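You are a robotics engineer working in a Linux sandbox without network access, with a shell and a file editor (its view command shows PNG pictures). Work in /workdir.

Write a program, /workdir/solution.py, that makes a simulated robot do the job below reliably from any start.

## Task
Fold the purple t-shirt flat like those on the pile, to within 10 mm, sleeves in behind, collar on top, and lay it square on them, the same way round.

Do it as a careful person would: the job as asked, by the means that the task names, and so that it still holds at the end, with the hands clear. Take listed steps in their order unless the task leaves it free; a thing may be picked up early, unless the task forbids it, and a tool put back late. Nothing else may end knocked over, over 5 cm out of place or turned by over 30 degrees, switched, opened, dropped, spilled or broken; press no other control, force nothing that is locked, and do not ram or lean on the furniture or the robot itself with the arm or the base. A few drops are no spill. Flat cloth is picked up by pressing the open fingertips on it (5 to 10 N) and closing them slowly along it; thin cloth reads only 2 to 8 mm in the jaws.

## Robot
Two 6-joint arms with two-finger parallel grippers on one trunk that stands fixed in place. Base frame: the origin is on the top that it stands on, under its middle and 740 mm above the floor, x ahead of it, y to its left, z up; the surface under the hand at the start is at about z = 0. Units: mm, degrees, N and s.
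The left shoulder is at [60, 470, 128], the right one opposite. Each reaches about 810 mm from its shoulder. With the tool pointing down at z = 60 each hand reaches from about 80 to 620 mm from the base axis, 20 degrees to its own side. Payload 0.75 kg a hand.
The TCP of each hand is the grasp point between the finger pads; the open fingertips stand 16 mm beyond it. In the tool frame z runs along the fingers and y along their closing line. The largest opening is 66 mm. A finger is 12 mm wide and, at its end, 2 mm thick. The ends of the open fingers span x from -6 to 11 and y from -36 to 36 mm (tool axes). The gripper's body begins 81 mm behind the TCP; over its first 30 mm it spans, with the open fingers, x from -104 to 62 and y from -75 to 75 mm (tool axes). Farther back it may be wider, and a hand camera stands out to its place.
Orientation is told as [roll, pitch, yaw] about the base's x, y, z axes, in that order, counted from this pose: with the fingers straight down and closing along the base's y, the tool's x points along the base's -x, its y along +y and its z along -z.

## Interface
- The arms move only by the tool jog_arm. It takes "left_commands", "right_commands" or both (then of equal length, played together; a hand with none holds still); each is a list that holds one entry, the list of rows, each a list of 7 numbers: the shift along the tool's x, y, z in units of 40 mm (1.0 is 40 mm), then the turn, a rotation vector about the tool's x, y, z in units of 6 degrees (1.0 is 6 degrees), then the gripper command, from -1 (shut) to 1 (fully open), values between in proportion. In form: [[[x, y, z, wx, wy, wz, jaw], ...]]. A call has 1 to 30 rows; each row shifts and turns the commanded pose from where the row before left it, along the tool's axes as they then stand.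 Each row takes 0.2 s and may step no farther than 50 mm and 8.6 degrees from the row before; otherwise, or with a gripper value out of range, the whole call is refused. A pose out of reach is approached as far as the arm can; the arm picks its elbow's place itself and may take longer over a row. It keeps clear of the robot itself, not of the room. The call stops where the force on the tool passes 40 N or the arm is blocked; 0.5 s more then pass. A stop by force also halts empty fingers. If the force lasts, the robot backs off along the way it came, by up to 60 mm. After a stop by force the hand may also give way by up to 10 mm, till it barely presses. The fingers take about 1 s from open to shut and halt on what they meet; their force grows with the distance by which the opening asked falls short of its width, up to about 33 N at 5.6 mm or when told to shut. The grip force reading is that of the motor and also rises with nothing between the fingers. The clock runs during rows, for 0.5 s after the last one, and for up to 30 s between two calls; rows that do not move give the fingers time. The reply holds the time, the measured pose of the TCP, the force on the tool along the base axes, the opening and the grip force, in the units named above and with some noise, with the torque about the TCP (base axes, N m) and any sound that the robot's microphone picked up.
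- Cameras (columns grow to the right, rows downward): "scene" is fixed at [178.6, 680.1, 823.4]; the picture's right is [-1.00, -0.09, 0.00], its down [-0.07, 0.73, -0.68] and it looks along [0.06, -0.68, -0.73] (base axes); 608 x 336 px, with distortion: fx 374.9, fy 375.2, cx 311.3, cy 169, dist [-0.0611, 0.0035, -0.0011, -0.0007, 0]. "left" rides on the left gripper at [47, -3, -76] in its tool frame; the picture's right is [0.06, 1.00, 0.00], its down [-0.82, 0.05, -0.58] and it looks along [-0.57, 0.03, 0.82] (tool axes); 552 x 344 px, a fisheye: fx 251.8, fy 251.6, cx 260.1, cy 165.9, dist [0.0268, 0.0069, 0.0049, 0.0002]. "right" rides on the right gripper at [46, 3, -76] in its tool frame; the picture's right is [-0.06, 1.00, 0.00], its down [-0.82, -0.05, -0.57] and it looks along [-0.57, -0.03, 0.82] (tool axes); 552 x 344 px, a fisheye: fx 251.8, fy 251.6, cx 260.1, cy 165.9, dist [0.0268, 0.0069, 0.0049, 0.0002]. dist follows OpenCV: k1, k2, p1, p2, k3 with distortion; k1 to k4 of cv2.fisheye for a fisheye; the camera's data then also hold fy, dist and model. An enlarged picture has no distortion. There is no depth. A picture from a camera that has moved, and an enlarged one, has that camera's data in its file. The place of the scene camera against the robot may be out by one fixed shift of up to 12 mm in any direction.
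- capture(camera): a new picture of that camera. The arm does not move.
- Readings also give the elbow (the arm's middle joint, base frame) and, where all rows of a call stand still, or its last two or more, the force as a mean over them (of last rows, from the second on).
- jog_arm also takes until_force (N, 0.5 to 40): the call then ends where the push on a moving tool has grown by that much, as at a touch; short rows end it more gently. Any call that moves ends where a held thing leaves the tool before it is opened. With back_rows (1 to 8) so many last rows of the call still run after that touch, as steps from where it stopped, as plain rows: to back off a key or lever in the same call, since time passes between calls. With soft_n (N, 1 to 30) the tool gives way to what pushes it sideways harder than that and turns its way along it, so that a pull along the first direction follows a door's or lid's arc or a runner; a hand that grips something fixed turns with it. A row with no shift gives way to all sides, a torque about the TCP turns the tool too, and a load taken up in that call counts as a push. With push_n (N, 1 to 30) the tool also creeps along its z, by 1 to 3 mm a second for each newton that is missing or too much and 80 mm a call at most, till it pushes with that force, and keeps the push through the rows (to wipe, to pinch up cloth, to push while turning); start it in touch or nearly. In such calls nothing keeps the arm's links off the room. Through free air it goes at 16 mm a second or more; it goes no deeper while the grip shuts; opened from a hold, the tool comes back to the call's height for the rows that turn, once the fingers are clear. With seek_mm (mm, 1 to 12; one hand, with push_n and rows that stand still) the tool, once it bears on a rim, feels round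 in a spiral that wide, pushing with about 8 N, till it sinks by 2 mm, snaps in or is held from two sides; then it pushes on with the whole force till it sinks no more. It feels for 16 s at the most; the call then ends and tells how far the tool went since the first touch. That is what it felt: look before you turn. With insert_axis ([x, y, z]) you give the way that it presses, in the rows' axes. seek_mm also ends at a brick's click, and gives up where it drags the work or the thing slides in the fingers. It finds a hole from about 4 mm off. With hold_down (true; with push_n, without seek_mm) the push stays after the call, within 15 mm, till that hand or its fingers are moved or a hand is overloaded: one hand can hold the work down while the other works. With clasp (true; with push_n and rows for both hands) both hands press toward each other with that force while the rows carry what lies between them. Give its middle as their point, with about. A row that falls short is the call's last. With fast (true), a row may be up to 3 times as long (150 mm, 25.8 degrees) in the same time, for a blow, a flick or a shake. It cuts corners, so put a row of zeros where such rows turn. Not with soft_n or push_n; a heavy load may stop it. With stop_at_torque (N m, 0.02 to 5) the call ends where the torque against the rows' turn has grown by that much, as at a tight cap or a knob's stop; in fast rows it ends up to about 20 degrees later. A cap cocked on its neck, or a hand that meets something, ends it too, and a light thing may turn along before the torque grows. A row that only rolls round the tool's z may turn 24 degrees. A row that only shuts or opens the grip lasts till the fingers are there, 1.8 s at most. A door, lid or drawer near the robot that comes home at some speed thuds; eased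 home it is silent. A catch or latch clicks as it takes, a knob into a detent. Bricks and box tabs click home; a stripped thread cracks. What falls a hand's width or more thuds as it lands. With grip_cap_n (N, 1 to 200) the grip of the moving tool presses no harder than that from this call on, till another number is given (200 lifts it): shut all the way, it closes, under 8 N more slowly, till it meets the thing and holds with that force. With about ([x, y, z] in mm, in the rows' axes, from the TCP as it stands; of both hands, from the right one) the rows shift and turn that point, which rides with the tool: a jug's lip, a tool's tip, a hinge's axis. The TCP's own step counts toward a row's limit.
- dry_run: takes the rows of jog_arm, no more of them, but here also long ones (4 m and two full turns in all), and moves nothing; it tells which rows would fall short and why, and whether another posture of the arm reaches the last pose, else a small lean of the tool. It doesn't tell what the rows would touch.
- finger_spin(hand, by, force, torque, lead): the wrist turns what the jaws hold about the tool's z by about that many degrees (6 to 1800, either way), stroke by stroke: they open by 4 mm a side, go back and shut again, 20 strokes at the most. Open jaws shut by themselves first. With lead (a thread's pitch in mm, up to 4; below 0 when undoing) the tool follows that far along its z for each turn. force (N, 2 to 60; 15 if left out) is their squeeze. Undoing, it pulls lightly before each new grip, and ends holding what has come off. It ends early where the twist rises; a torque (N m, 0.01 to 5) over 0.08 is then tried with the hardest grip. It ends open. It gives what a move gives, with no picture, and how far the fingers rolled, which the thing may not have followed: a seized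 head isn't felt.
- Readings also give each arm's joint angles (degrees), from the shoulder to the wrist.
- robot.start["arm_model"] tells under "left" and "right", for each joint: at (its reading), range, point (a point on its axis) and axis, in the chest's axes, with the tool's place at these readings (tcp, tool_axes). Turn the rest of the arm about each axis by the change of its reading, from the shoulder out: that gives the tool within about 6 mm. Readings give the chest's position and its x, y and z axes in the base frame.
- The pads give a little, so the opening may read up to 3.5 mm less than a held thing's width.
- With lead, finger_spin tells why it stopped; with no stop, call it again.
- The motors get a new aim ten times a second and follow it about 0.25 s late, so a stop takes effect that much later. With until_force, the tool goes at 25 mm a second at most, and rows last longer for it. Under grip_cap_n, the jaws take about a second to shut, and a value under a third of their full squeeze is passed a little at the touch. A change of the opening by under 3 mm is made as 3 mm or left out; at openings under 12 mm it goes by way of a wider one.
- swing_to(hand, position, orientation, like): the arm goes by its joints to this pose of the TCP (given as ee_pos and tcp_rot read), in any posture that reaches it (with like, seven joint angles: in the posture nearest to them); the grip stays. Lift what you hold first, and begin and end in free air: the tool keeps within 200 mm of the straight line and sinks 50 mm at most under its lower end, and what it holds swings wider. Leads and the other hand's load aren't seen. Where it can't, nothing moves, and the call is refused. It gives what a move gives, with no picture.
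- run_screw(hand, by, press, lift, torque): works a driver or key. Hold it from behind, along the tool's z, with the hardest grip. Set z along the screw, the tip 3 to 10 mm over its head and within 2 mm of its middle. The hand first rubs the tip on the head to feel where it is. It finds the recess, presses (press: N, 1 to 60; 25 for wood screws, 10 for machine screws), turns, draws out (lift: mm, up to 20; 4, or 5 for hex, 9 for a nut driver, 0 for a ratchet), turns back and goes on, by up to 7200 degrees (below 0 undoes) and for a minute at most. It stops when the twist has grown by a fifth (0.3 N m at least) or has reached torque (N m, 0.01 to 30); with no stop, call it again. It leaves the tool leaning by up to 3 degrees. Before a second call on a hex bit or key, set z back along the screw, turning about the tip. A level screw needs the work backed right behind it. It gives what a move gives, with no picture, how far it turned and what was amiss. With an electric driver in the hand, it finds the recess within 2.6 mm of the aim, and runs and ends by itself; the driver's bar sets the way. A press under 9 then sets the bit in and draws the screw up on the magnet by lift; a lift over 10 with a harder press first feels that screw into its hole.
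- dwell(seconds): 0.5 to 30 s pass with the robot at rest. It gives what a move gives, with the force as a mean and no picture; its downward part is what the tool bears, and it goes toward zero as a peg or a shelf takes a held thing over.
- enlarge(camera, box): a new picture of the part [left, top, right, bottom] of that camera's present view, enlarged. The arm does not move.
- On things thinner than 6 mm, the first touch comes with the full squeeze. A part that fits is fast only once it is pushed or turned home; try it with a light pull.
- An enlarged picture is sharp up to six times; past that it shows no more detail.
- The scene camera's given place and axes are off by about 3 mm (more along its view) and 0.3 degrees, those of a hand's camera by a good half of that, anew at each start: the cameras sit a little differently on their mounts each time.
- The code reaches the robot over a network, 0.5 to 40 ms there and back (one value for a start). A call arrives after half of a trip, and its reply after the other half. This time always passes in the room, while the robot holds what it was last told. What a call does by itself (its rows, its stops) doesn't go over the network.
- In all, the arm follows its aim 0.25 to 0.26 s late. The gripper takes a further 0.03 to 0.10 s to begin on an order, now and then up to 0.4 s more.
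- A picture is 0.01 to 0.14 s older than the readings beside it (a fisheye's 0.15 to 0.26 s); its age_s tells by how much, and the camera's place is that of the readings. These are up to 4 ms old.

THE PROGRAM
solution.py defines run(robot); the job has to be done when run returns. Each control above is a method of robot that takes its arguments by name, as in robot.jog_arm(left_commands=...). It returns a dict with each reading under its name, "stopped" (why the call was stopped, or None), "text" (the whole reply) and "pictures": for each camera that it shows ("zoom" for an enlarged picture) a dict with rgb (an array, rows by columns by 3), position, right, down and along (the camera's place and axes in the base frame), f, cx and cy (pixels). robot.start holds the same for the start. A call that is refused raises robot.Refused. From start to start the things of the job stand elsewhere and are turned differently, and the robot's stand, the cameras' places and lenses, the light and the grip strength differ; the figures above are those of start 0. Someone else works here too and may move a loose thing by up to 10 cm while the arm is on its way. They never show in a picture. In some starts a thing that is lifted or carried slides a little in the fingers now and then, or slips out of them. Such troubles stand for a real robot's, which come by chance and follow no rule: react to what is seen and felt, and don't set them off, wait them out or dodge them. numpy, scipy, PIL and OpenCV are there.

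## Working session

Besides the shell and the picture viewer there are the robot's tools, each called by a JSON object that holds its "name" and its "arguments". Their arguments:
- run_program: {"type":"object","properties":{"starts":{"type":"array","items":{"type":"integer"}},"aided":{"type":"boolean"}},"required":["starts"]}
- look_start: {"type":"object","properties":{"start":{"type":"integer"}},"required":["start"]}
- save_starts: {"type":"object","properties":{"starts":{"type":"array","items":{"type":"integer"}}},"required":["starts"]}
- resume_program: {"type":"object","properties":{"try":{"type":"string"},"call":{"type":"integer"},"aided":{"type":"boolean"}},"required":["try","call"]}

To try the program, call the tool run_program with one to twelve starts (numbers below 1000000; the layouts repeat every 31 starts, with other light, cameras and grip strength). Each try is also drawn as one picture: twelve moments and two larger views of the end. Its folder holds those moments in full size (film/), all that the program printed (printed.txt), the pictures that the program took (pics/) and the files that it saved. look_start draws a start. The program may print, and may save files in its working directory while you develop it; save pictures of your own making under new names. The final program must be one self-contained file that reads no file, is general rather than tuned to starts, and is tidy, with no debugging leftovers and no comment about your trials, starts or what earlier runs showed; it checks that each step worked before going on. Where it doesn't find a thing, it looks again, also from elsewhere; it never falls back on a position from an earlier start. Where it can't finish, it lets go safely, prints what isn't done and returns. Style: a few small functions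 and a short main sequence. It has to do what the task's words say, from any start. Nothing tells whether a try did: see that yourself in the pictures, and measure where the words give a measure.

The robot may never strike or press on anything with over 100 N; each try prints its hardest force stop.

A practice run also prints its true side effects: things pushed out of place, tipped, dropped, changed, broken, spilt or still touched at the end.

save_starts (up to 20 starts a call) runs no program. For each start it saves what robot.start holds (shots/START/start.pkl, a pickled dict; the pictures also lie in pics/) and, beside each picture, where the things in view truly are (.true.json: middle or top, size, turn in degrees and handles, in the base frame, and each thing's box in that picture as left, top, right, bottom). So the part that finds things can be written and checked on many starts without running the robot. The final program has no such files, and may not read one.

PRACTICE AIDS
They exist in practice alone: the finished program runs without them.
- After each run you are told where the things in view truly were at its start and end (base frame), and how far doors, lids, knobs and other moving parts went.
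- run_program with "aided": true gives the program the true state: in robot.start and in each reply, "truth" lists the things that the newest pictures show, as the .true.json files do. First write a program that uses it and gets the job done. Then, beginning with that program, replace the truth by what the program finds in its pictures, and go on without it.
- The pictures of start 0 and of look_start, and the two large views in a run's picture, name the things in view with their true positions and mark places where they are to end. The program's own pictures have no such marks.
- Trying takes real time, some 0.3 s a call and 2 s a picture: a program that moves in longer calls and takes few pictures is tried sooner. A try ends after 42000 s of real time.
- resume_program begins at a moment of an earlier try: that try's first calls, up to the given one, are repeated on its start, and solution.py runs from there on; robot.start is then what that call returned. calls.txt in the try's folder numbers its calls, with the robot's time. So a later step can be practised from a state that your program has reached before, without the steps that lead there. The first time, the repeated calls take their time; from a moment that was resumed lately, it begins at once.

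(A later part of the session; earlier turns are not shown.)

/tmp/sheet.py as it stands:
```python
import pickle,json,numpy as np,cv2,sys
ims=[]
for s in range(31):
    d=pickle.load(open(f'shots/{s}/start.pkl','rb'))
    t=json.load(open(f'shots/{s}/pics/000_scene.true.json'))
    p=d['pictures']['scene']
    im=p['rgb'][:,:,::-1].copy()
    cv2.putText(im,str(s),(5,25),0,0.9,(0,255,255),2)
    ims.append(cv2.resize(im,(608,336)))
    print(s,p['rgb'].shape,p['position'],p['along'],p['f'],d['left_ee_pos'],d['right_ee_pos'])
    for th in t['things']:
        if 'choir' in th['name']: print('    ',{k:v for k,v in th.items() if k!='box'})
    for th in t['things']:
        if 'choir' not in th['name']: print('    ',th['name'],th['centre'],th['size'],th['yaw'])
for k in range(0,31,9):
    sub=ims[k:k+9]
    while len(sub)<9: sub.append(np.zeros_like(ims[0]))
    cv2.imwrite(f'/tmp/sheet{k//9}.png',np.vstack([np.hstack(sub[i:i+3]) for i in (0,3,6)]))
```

View /tmp/a.png

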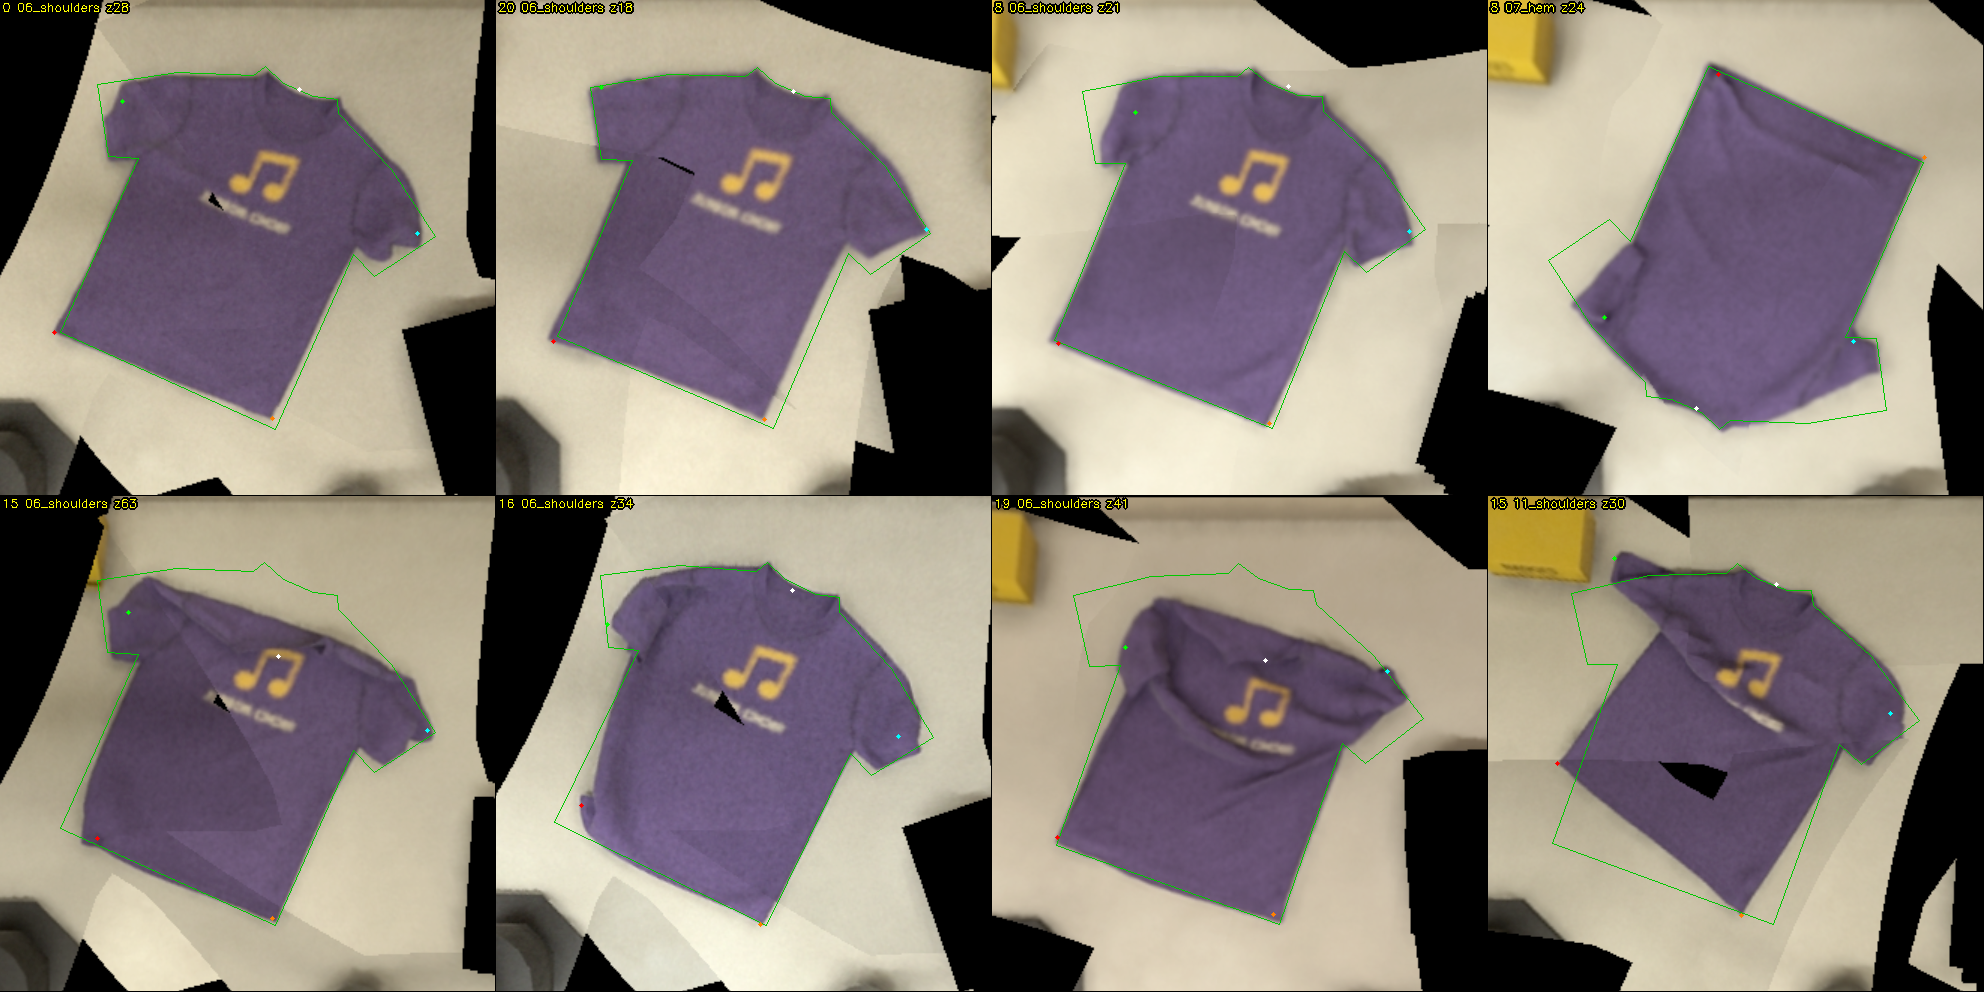

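```bash
cd /workdir; python dev/charts.py 009 0.9 4 c270 8:'0[7-9]|1[0-9]'; grep -v "take<" runs/009_start8/log.txt | sed -n '/chart 07/,$p' | cut -c1-230
```

```text
== chart 07_hem after call 129 {'top_z': 24.0, 'own_corners': [[596.0, 217.0, 14.0], [485.0, -57.0, 9.0], [239.0, 38.0, 1.0], [271.0, 370.0, 14.0]], 'lies_open': 0.91, 'neck': [150.0, 247.0, 6.0]}
shirt 2 [541.8  87.7] 156 area 133328 neck 0.80 sh 0.67 1.00 hem 1.00 sides 1.00 1.00 all 0.71 False
profile [[152, 153, 154, 158, 213, 164, 126], [157, 155, 155, 154, 168, 187, 160]]
SIDE -1 o0
touch 4 {'left': (array([205.,  44.]), 261, array([276., 203.,  12.,   0.]), array([-51.,   9., 119.,   0.,  52., -42.]))}
#130 touch<carry<flip<fold_side t=228.0 dt=7.4 real=5 | l p=[206, 17, 76] F=[0, -1, 1] gap=42.6
#131 touch<carry<flip<fold_side t=228.7 dt=0.7 real=1 | l p=[207, 16, 51] F=[1, 0, 2] gap=42.6
#132 touch<carry<flip<fold_side t=230.3 dt=1.6 real=17 | l p=[202, 22, 21] F=[-1, 2, 2] gap=42.4
lag {'left': array([0.2, 3. , 0.6])}
#133 carry<flip<fold_side t=232.4 dt=2.1 real=36 | l p=[204, 34, 20] F=[1, -7, 11] gap=2.6
   snap pinch left 134
#135 carry<flip<fold_side t=234.1 dt=1.7 real=35 | l p=[283, 198, 35] F=[1, -1, 2] gap=2.6
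   snap held left 136
#137 rise<release<flip<fold_side t=236.7 dt=2.6 real=49 | l p=[284, 237, 141] F=[1, 1, -2] gap=29.6
== chart 08_cuff0 after call 143 {'top_z': 39.0, 'own_corners': [[596.0, 217.0, 14.0], [468.0, -10.0, 19.0], [308.0, 195.0, 22.0], [274.0, 372.0, 14.0]], 'lies_open': 0.7, 'neck': [156.0, 262.0, 2.0]}
shirt 3 [540.7  83.8] 155 area 100076 neck 0.90 sh 0.00 1.00 hem 0.51 sides 0.00 1.00 all 0.42 False
profile [[71, 124, 101, 74, 68, 68, 67], [156, 155, 155, 154, 168, 188, 156]]
touch 37 {'left': (array([473.,  21.]), 156, array([492.,  65.,   0.,   0.]), array([-41.,  53.,  46.,  -6.,  76.,  74.]))}
#144 touch<wipe<correct_side t=250.2 dt=7.1 real=5 | l p=[484, 30, 52] F=[-8, 7, 0] gap=41.0
#145 touch<wipe<correct_side t=251.3 dt=1.1 real=5 | l p=[482, 25, 28] F=[2, 0, 2] gap=41.0
lag {'left': array([ 2.2, -0.7,  4.5])}
#146 wipe<correct_side t=252.8 dt=1.5 real=24 | l p=[492, 53, 24] F=[4, -6, 9] gap=41.2
   snap wiped left 147
#148 rise<wipe<correct_side t=254.0 dt=1.2 real=20 | l p=[496, 70, 123] F=[2, -1, -2] gap=41.0
== chart 09_wipe after call 152 {'top_z': 39.0, 'own_corners': [[596.0, 217.0, 14.0], [478.0, 3.0, 17.0], [308.0, 195.0, 22.0], [274.0, 372.0, 14.0]], 'lies_open': 0.68, 'neck': [156.0, 262.0, 2.0]}
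shirt 2 [540.1  86.4] 156 area 96816 neck 0.80 sh 0.00 1.00 hem 0.45 sides 0.00 1.00 all 0.40 False
profile [[23, 100, 89, 72, 65, 64, 64], [157, 157, 155, 154, 170, 190, 165]]
SIDE 1 c50
touch 71 {'left': (array([548., 224.]), 66, array([518., 157.,   9.,   0.]), array([-39.,  46.,  58.,  12.,  75., 162.]))}
#153 touch<carry<flip<fold_side t=263.8 dt=3.9 real=3 | l p=[553, 242, 56] F=[0, 0, 2] gap=42.0
#154 touch<carry<flip<fold_side t=265.1 dt=1.3 real=7 | l p=[553, 241, 22] F=[1, 0, 4] gap=42.0
lag {'left': array([ 1.3, -1.4,  2.2])}
#155 carry<flip<fold_side t=267.2 dt=2.1 real=38 | l p=[551, 227, 19] F=[0, 1, 11] gap=1.8
   snap pinch left 156
#157 carry<flip<fold_side t=268.8 dt=1.6 real=28 | l p=[518, 154, 23] F=[-6, 6, 1] gap=1.8
   snap held left 158
#159 rise<release<flip<fold_side t=271.4 dt=2.6 real=43 | l p=[500, 113, 137] F=[0, -1, -2] gap=29.8
== chart 10_c50 after call 163 {'top_z': 38.0, 'own_corners': [[532.0, 109.0, 18.0], [471.0, -4.0, 16.0], [309.0, 191.0, 22.0], [305.0, 375.0, 13.0]], 'lies_open': 0.61, 'neck': [166.0, 273.0, 7.0]}
shirt 2 [206.1 351.7] 330 area 85512 neck 0.40 sh 0.00 0.92 hem 0.34 sides 0.00 0.97 all 0.29 False
profile [[32, 109, 97, 77, 67, 62, 57], [78, 85, 105, 133, 181, 196, 134]]
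touch 0 {'left': (array([341., 349.]), 66, array([286., 226.,  12.,   0.]), array([-47.,   8., 121.,  -0.,  51., -23.]))}
#164 touch<carry<flip<fold_side t=281.4 dt=4.5 real=3 | l p=[357, 362, 55] F=[1, -1, 2] gap=42.0
#165 touch<carry<flip<fold_side t=282.5 dt=1.1 real=8 | l p=[353, 365, 21] F=[0, -1, 3] gap=42.0
lag {'left': array([-0.4, -1. ,  1.3])}
#166 carry<flip<fold_side t=284.6 dt=2.1 real=44 | l p=[351, 350, 20] F=[1, 2, 20] gap=3.4
   snap pinch left 167
#168 carry<flip<fold_side t=286.1 dt=1.5 real=30 | l p=[290, 226, 27] F=[-2, 2, 2] gap=3.2
   snap held left 169
#170 rise<release<flip<fold_side t=288.6 dt=2.5 real=53 | l p=[271, 187, 150] F=[0, 0, -2] gap=30.4
== chart 11_cuff0 after call 174 {'top_z': 45.0, 'own_corners': [[534.0, 115.0, 19.0], [470.0, -11.0, 16.0], [299.0, 161.0, 26.0], [239.0, 210.0, 23.0]], 'lies_open': 0.52, 'neck': [158.0, 259.0, 2.0]}
shirt 2 [191.5 331.1] 333 area 74252 neck 0.40 sh 0.00 1.00 hem 0.36 sides 0.00 0.94 all 0.30 False
profile [[32, 117, 106, 89, 89, 83, 79], [82, 91, 97, 94, 86, 82, 77]]
strip Frame(origin=array([350.4, 177.1]), angle=np.float64(149.99030212394158)) [202.  421.7]
touch 439 {'left': (array([544., 148.]), 330, array([237., 326.,  20.,   0.]), array([-29.,  -9., 141., -14.,  52., -80.])), 'right': (array([450.,  36.]), 330, array([143., 214.,  20.,   0.]), array([85., 54., 47., -6., 47., 28.]
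#175 touch<carry<flip<fold_half t=302.5 dt=7.4 real=5 | l p=[494, 151, 214] F=[-5, 3, -1] gap=47.4 | r p=[466, -164, 203] F=[-4, -4, -1] gap=39.0
#176 touch<carry<flip<fold_half t=306.0 dt=3.5 real=3 | l p=[560, 163, 50] F=[-6, 2, 0] gap=41.4 | r p=[468, 17, 49] F=[0, 2, 1] gap=42.0
#177 touch<carry<flip<fold_half t=307.1 dt=1.1 real=9 | l p=[567, 166, 29] F=[1, -1, 2] gap=41.4 | r p=[468, 19, 18] F=[0, 2, 6] gap=42.0
lag {'left': array([ 4.4, -0.8,  7.1]), 'right': array([1.8, 1.5, 3.1])}
#178 carry<flip<fold_half t=309.4 dt=2.3 real=52 | l p=[556, 162, 19] F=[6, -1, 4] gap=2.2 | r p=[461, 29, 18] F=[6, 4, 11] gap=2.8
   snap pinch left 179
   snap pinch right 180
#181 carry<flip<fold_half t=313.3 dt=3.9 real=81 | l p=[249, 322, 42] F=[2, 0, 1] gap=2.0 | r p=[152, 202, 21] F=[-1, -9, 4] gap=2.8
   snap held left 182
   snap held right 183
#184 rise<release<flip<fold_half t=316.0 dt=2.7 real=49 | l p=[202, 345, 152] F=[0, -1, -2] gap=30.0 | r p=[103, 226, 130] F=[1, 10, 0] gap=30.4
== chart 12_half after call 186 {'top_z': 52.0, 'own_corners': [[248.0, 306.0, 15.0], [120.0, 196.0, 27.0], [262.0, 167.0, 30.0], [217.0, 217.0, 17.0]], 'lies_open': 0.3, 'neck': [143.0, 267.0, 3.0]}
shirt 1 [353.  212.9] 145 area 42676 neck 0.00 sh 0.00 0.00 hem 0.64 sides 0.78 0.00 all 0.23 False
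package Frame(origin=array([243. , 231.5]), angle=np.float64(145.99030212394158)) [222.5 208.7]
touch 88 {'left': (array([341., 252.]), 326, array([ 117., -131.,   72.,   17.]), array([ -84.,   42.,   54.,   -2.,   68., -157.])), 'right': (array([261., 133.]), 326, array([  76., -269.,   72.,   17.]), array([ 63., -46., 161.
#187 touch<carry<transfer t=326.7 dt=5.6 real=9 | l p=[370, 234, 62] F=[1, 0, 2] gap=49.4 | r p=[280, 110, 44] F=[-1, 1, 1] gap=50.4
#188 touch<carry<transfer t=328.1 dt=1.4 real=23 | l p=[368, 236, 26] F=[2, 0, 3] gap=49.4 | r p=[280, 114, 25] F=[-1, 0, 3] gap=50.2
lag {'left': array([1.1, 0.4, 0.7]), 'right': array([0.2, 2.3, 5.8])}
#189 carry<transfer t=330.2 dt=2.1 real=53 | l p=[353, 245, 24] F=[5, -4, 11] gap=6.4 | r p=[274, 125, 23] F=[0, -7, 8] gap=5.6
   snap pinch left 190
   snap pinch right 191
#192 carry<transfer t=336.3 dt=6.1 real=128 | l p=[130, -132, 90] F=[2, -7, 9] gap=5.2 | r p=[88, -274, 91] F=[2, -4, 10] gap=5.0
   snap laid scene 193
   snap held left 194
   snap held right 195
#196 rise<release<transfer t=338.9 dt=2.6 real=57 | l p=[68, -114, 191] F=[0, -4, 0] gap=30.4 | r p=[34, -268, 199] F=[1, 0, -2] gap=30.4
== chart 13_end after call 200 {'top_z': 99.0, 'own_corners': [[262.0, -140.0, 41.0], [206.0, -340.0, 20.0], [108.0, -249.0, 68.0], [180.0, -262.0, 89.0]], 'lies_open': 0.33, 'neck': [256.0, -289.0, 64.0]}
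#201 <module><_run_code t=348.4 dt=2.8 real=2 | r p=[288, -508, 301] F=[-3, 1, -4] gap=66.0
END Fri Jan  1 21:58:40 2027
```

View /tmp/a.png

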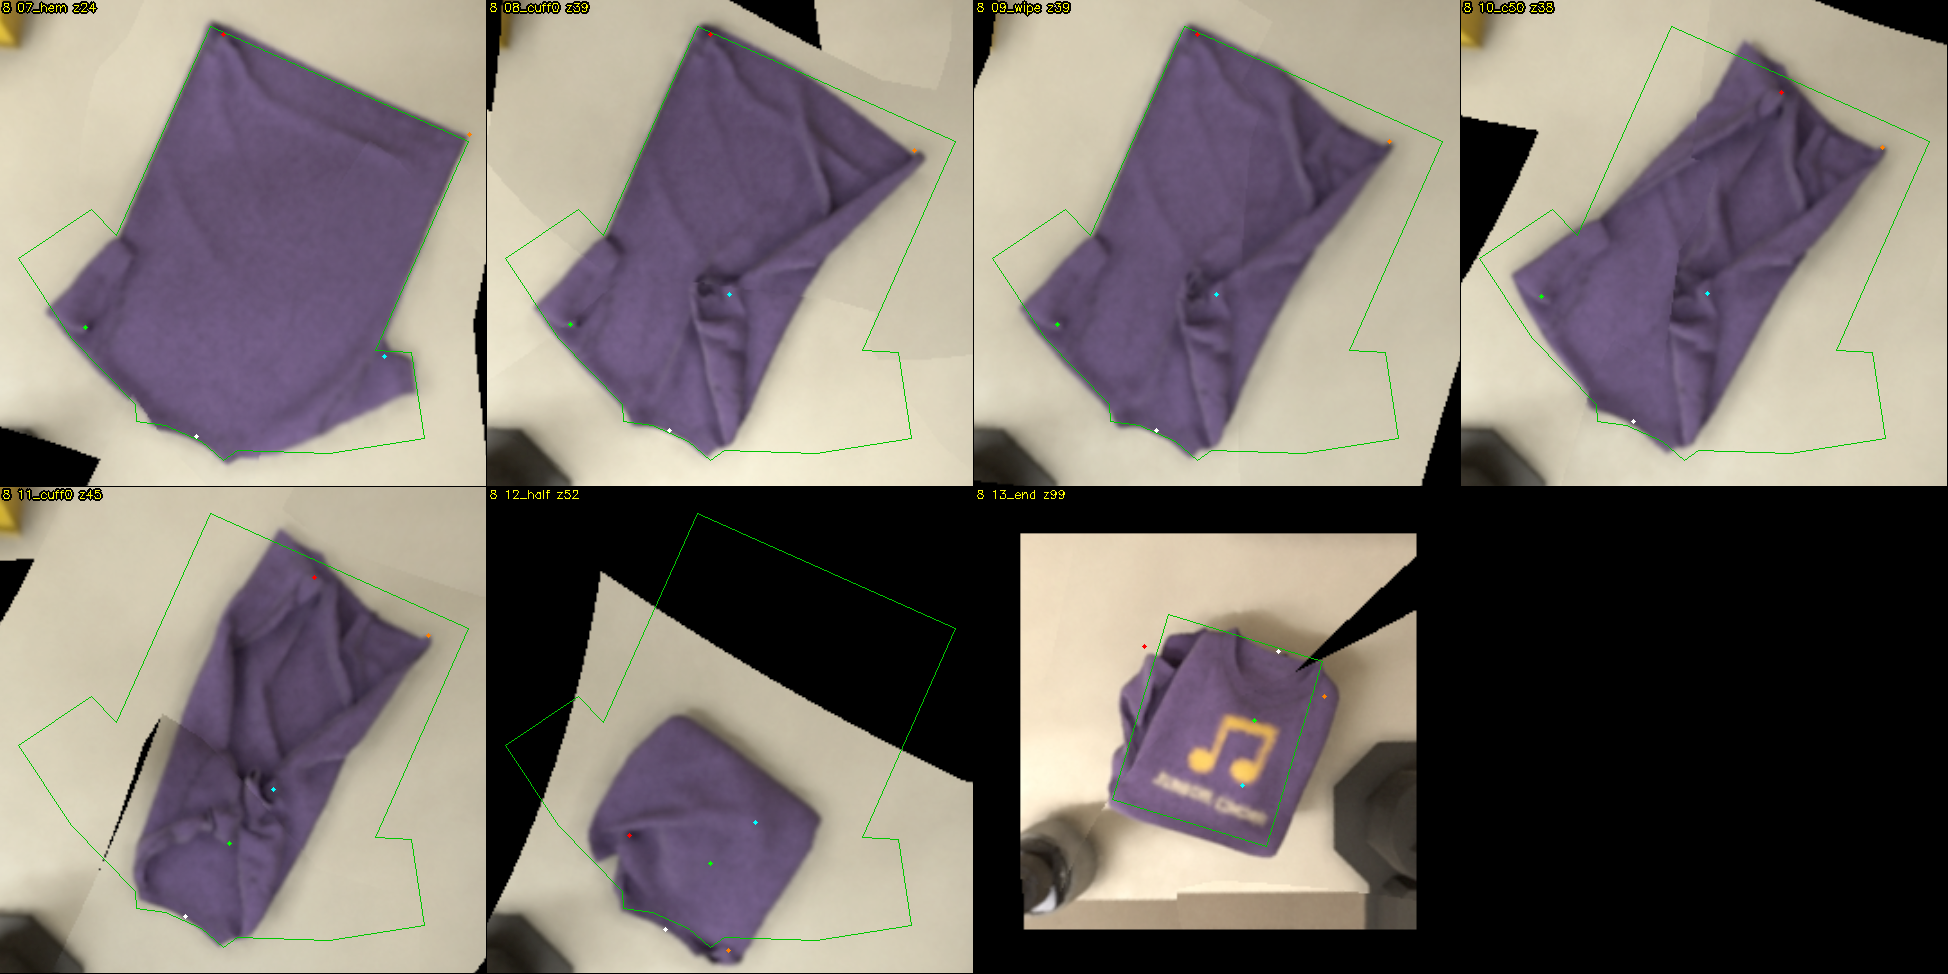

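View /workdir/runs/009_start8/film.png

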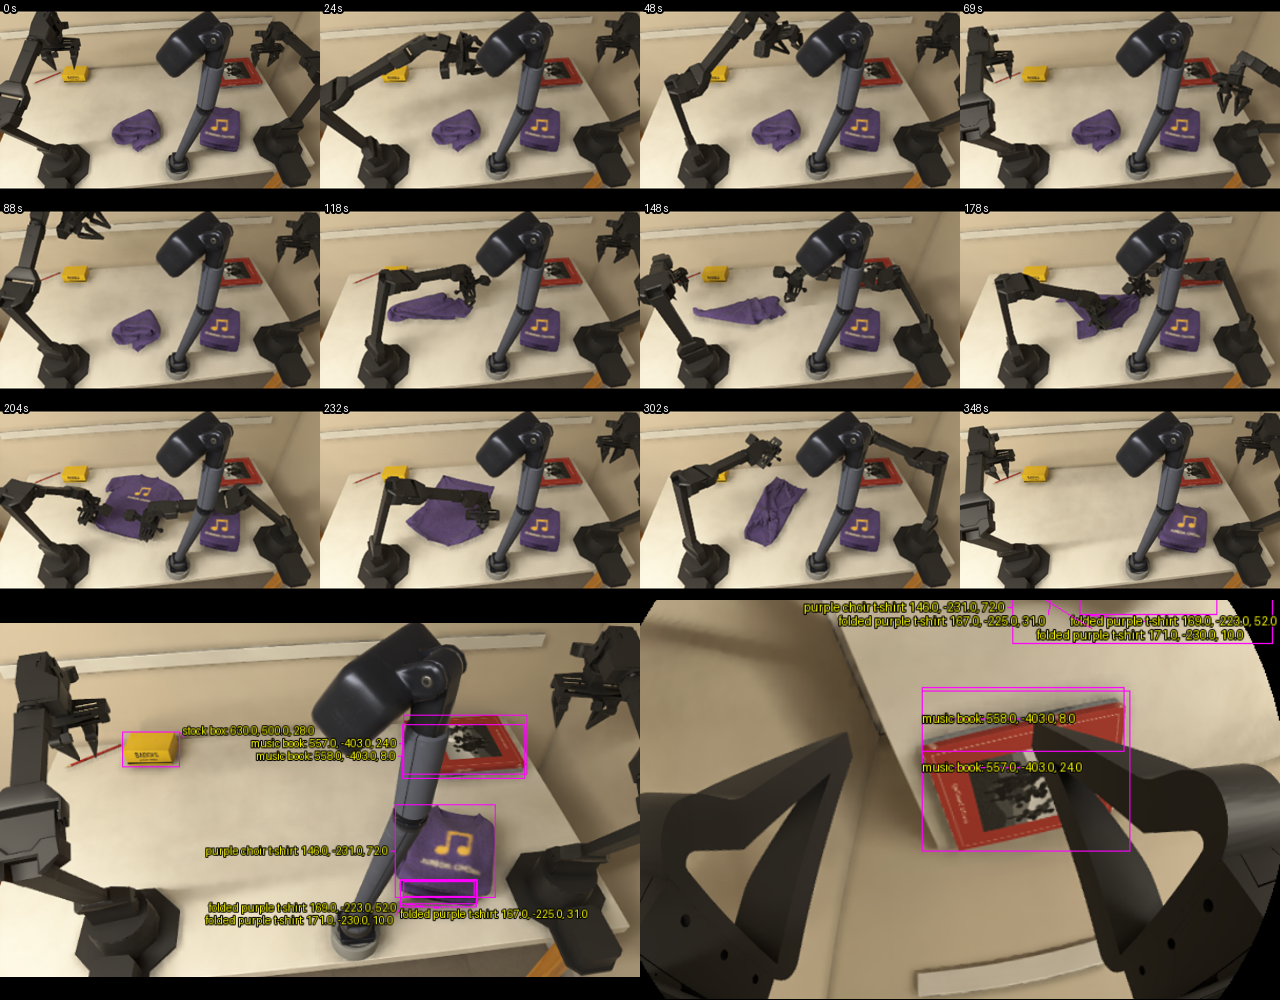

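```bash
cd /workdir; cat dev/sheet.py; ls runs/009_start8/pics | grep png | tail -52 | tr '\n' ' '; grep snap runs/009_start8/log.txt | tr -s ' \n' ' '
```

```text
import sys,cv2,numpy as np,glob,os
# usage: sheet.py ncol width files...
nc=int(sys.argv[1]); W=int(sys.argv[2]); fs=sys.argv[3:]
ims=[]
for f in fs:
    im=cv2.imread(f)
    if im is None: im=np.zeros((336,608,3),np.uint8)
    H=int(W*float(os.environ.get('AR',0.6))); s=min(W/im.shape[1],H/im.shape[0])
    im=cv2.resize(im,None,fx=s,fy=s,interpolation=cv2.INTER_AREA if s<1 else cv2.INTER_CUBIC)
    o=np.zeros((H,W,3),np.uint8); o[:im.shape[0],:im.shape[1]]=im[:H,:W]
    t=f.split('/'); name=(next((x for x in t if 'start' in x),'').replace('_start','/')+' '+t[-1][:-4])
    cv2.putText(o,name,(3,13),0,0.45,(0,0,0),3); cv2.putText(o,name,(3,13),0,0.45,(0,255,255),1); ims.append(o)
while len(ims)%nc: ims.append(np.zeros_like(ims[0]))
cv2.imwrite('/tmp/a.png',np.vstack([np.hstack(ims[i:i+nc]) for i in range(0,len(ims),nc)]))
094_left.png 096_left.png 098_left.png 104_left.png 105_right.png 110_scene.png 112_left.png 113_right.png 116_left.png 119_left.png 124_left.png 125_right.png 128_scene.png 130_left.png 131_right.png 135_left.png 137_left.png 142_left.png 143_right.png 146_scene.png 148_left.png 149_right.png 152_left.png 155_left.png 161_left.png 163_left.png 166_left.png 168_left.png 170_left.png 175_left.png 178_left.png 180_left.png 185_left.png 187_left.png 190_left.png 192_left.png 197_left.png 199_left.png 202_left.png 204_left.png 210_left.png 211_right.png 213_left.png 214_right.png 218_left.png 222_left.png 223_right.png 225_scene.png 226_left.png 227_right.png 230_right.png 232_right.png  snap pinch left 57 snap held left 60 snap pinch left 69 snap held left 72 snap pinch left 84 snap pinch right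 85 snap hang scene 89 snap held left 91 snap held right 92 snap pinch left 101 snap pinch right 102 snap hang scene 105 snap held left 107 snap held right 108 snap pinch left 117 snap pinch right 118 snap hang scene 121 snap held left 123 snap held right 124 snap pinch left 134 snap held left 136 snap wiped left 147 snap pinch left 156 snap held left 158 snap pinch left 167 snap held left 169 snap pinch left 179 snap pinch right 180 snap held left 182 snap held right 183 snap pinch left 190 snap pinch right 191 snap laid scene 193 snap held left 194 snap held right 195 
```

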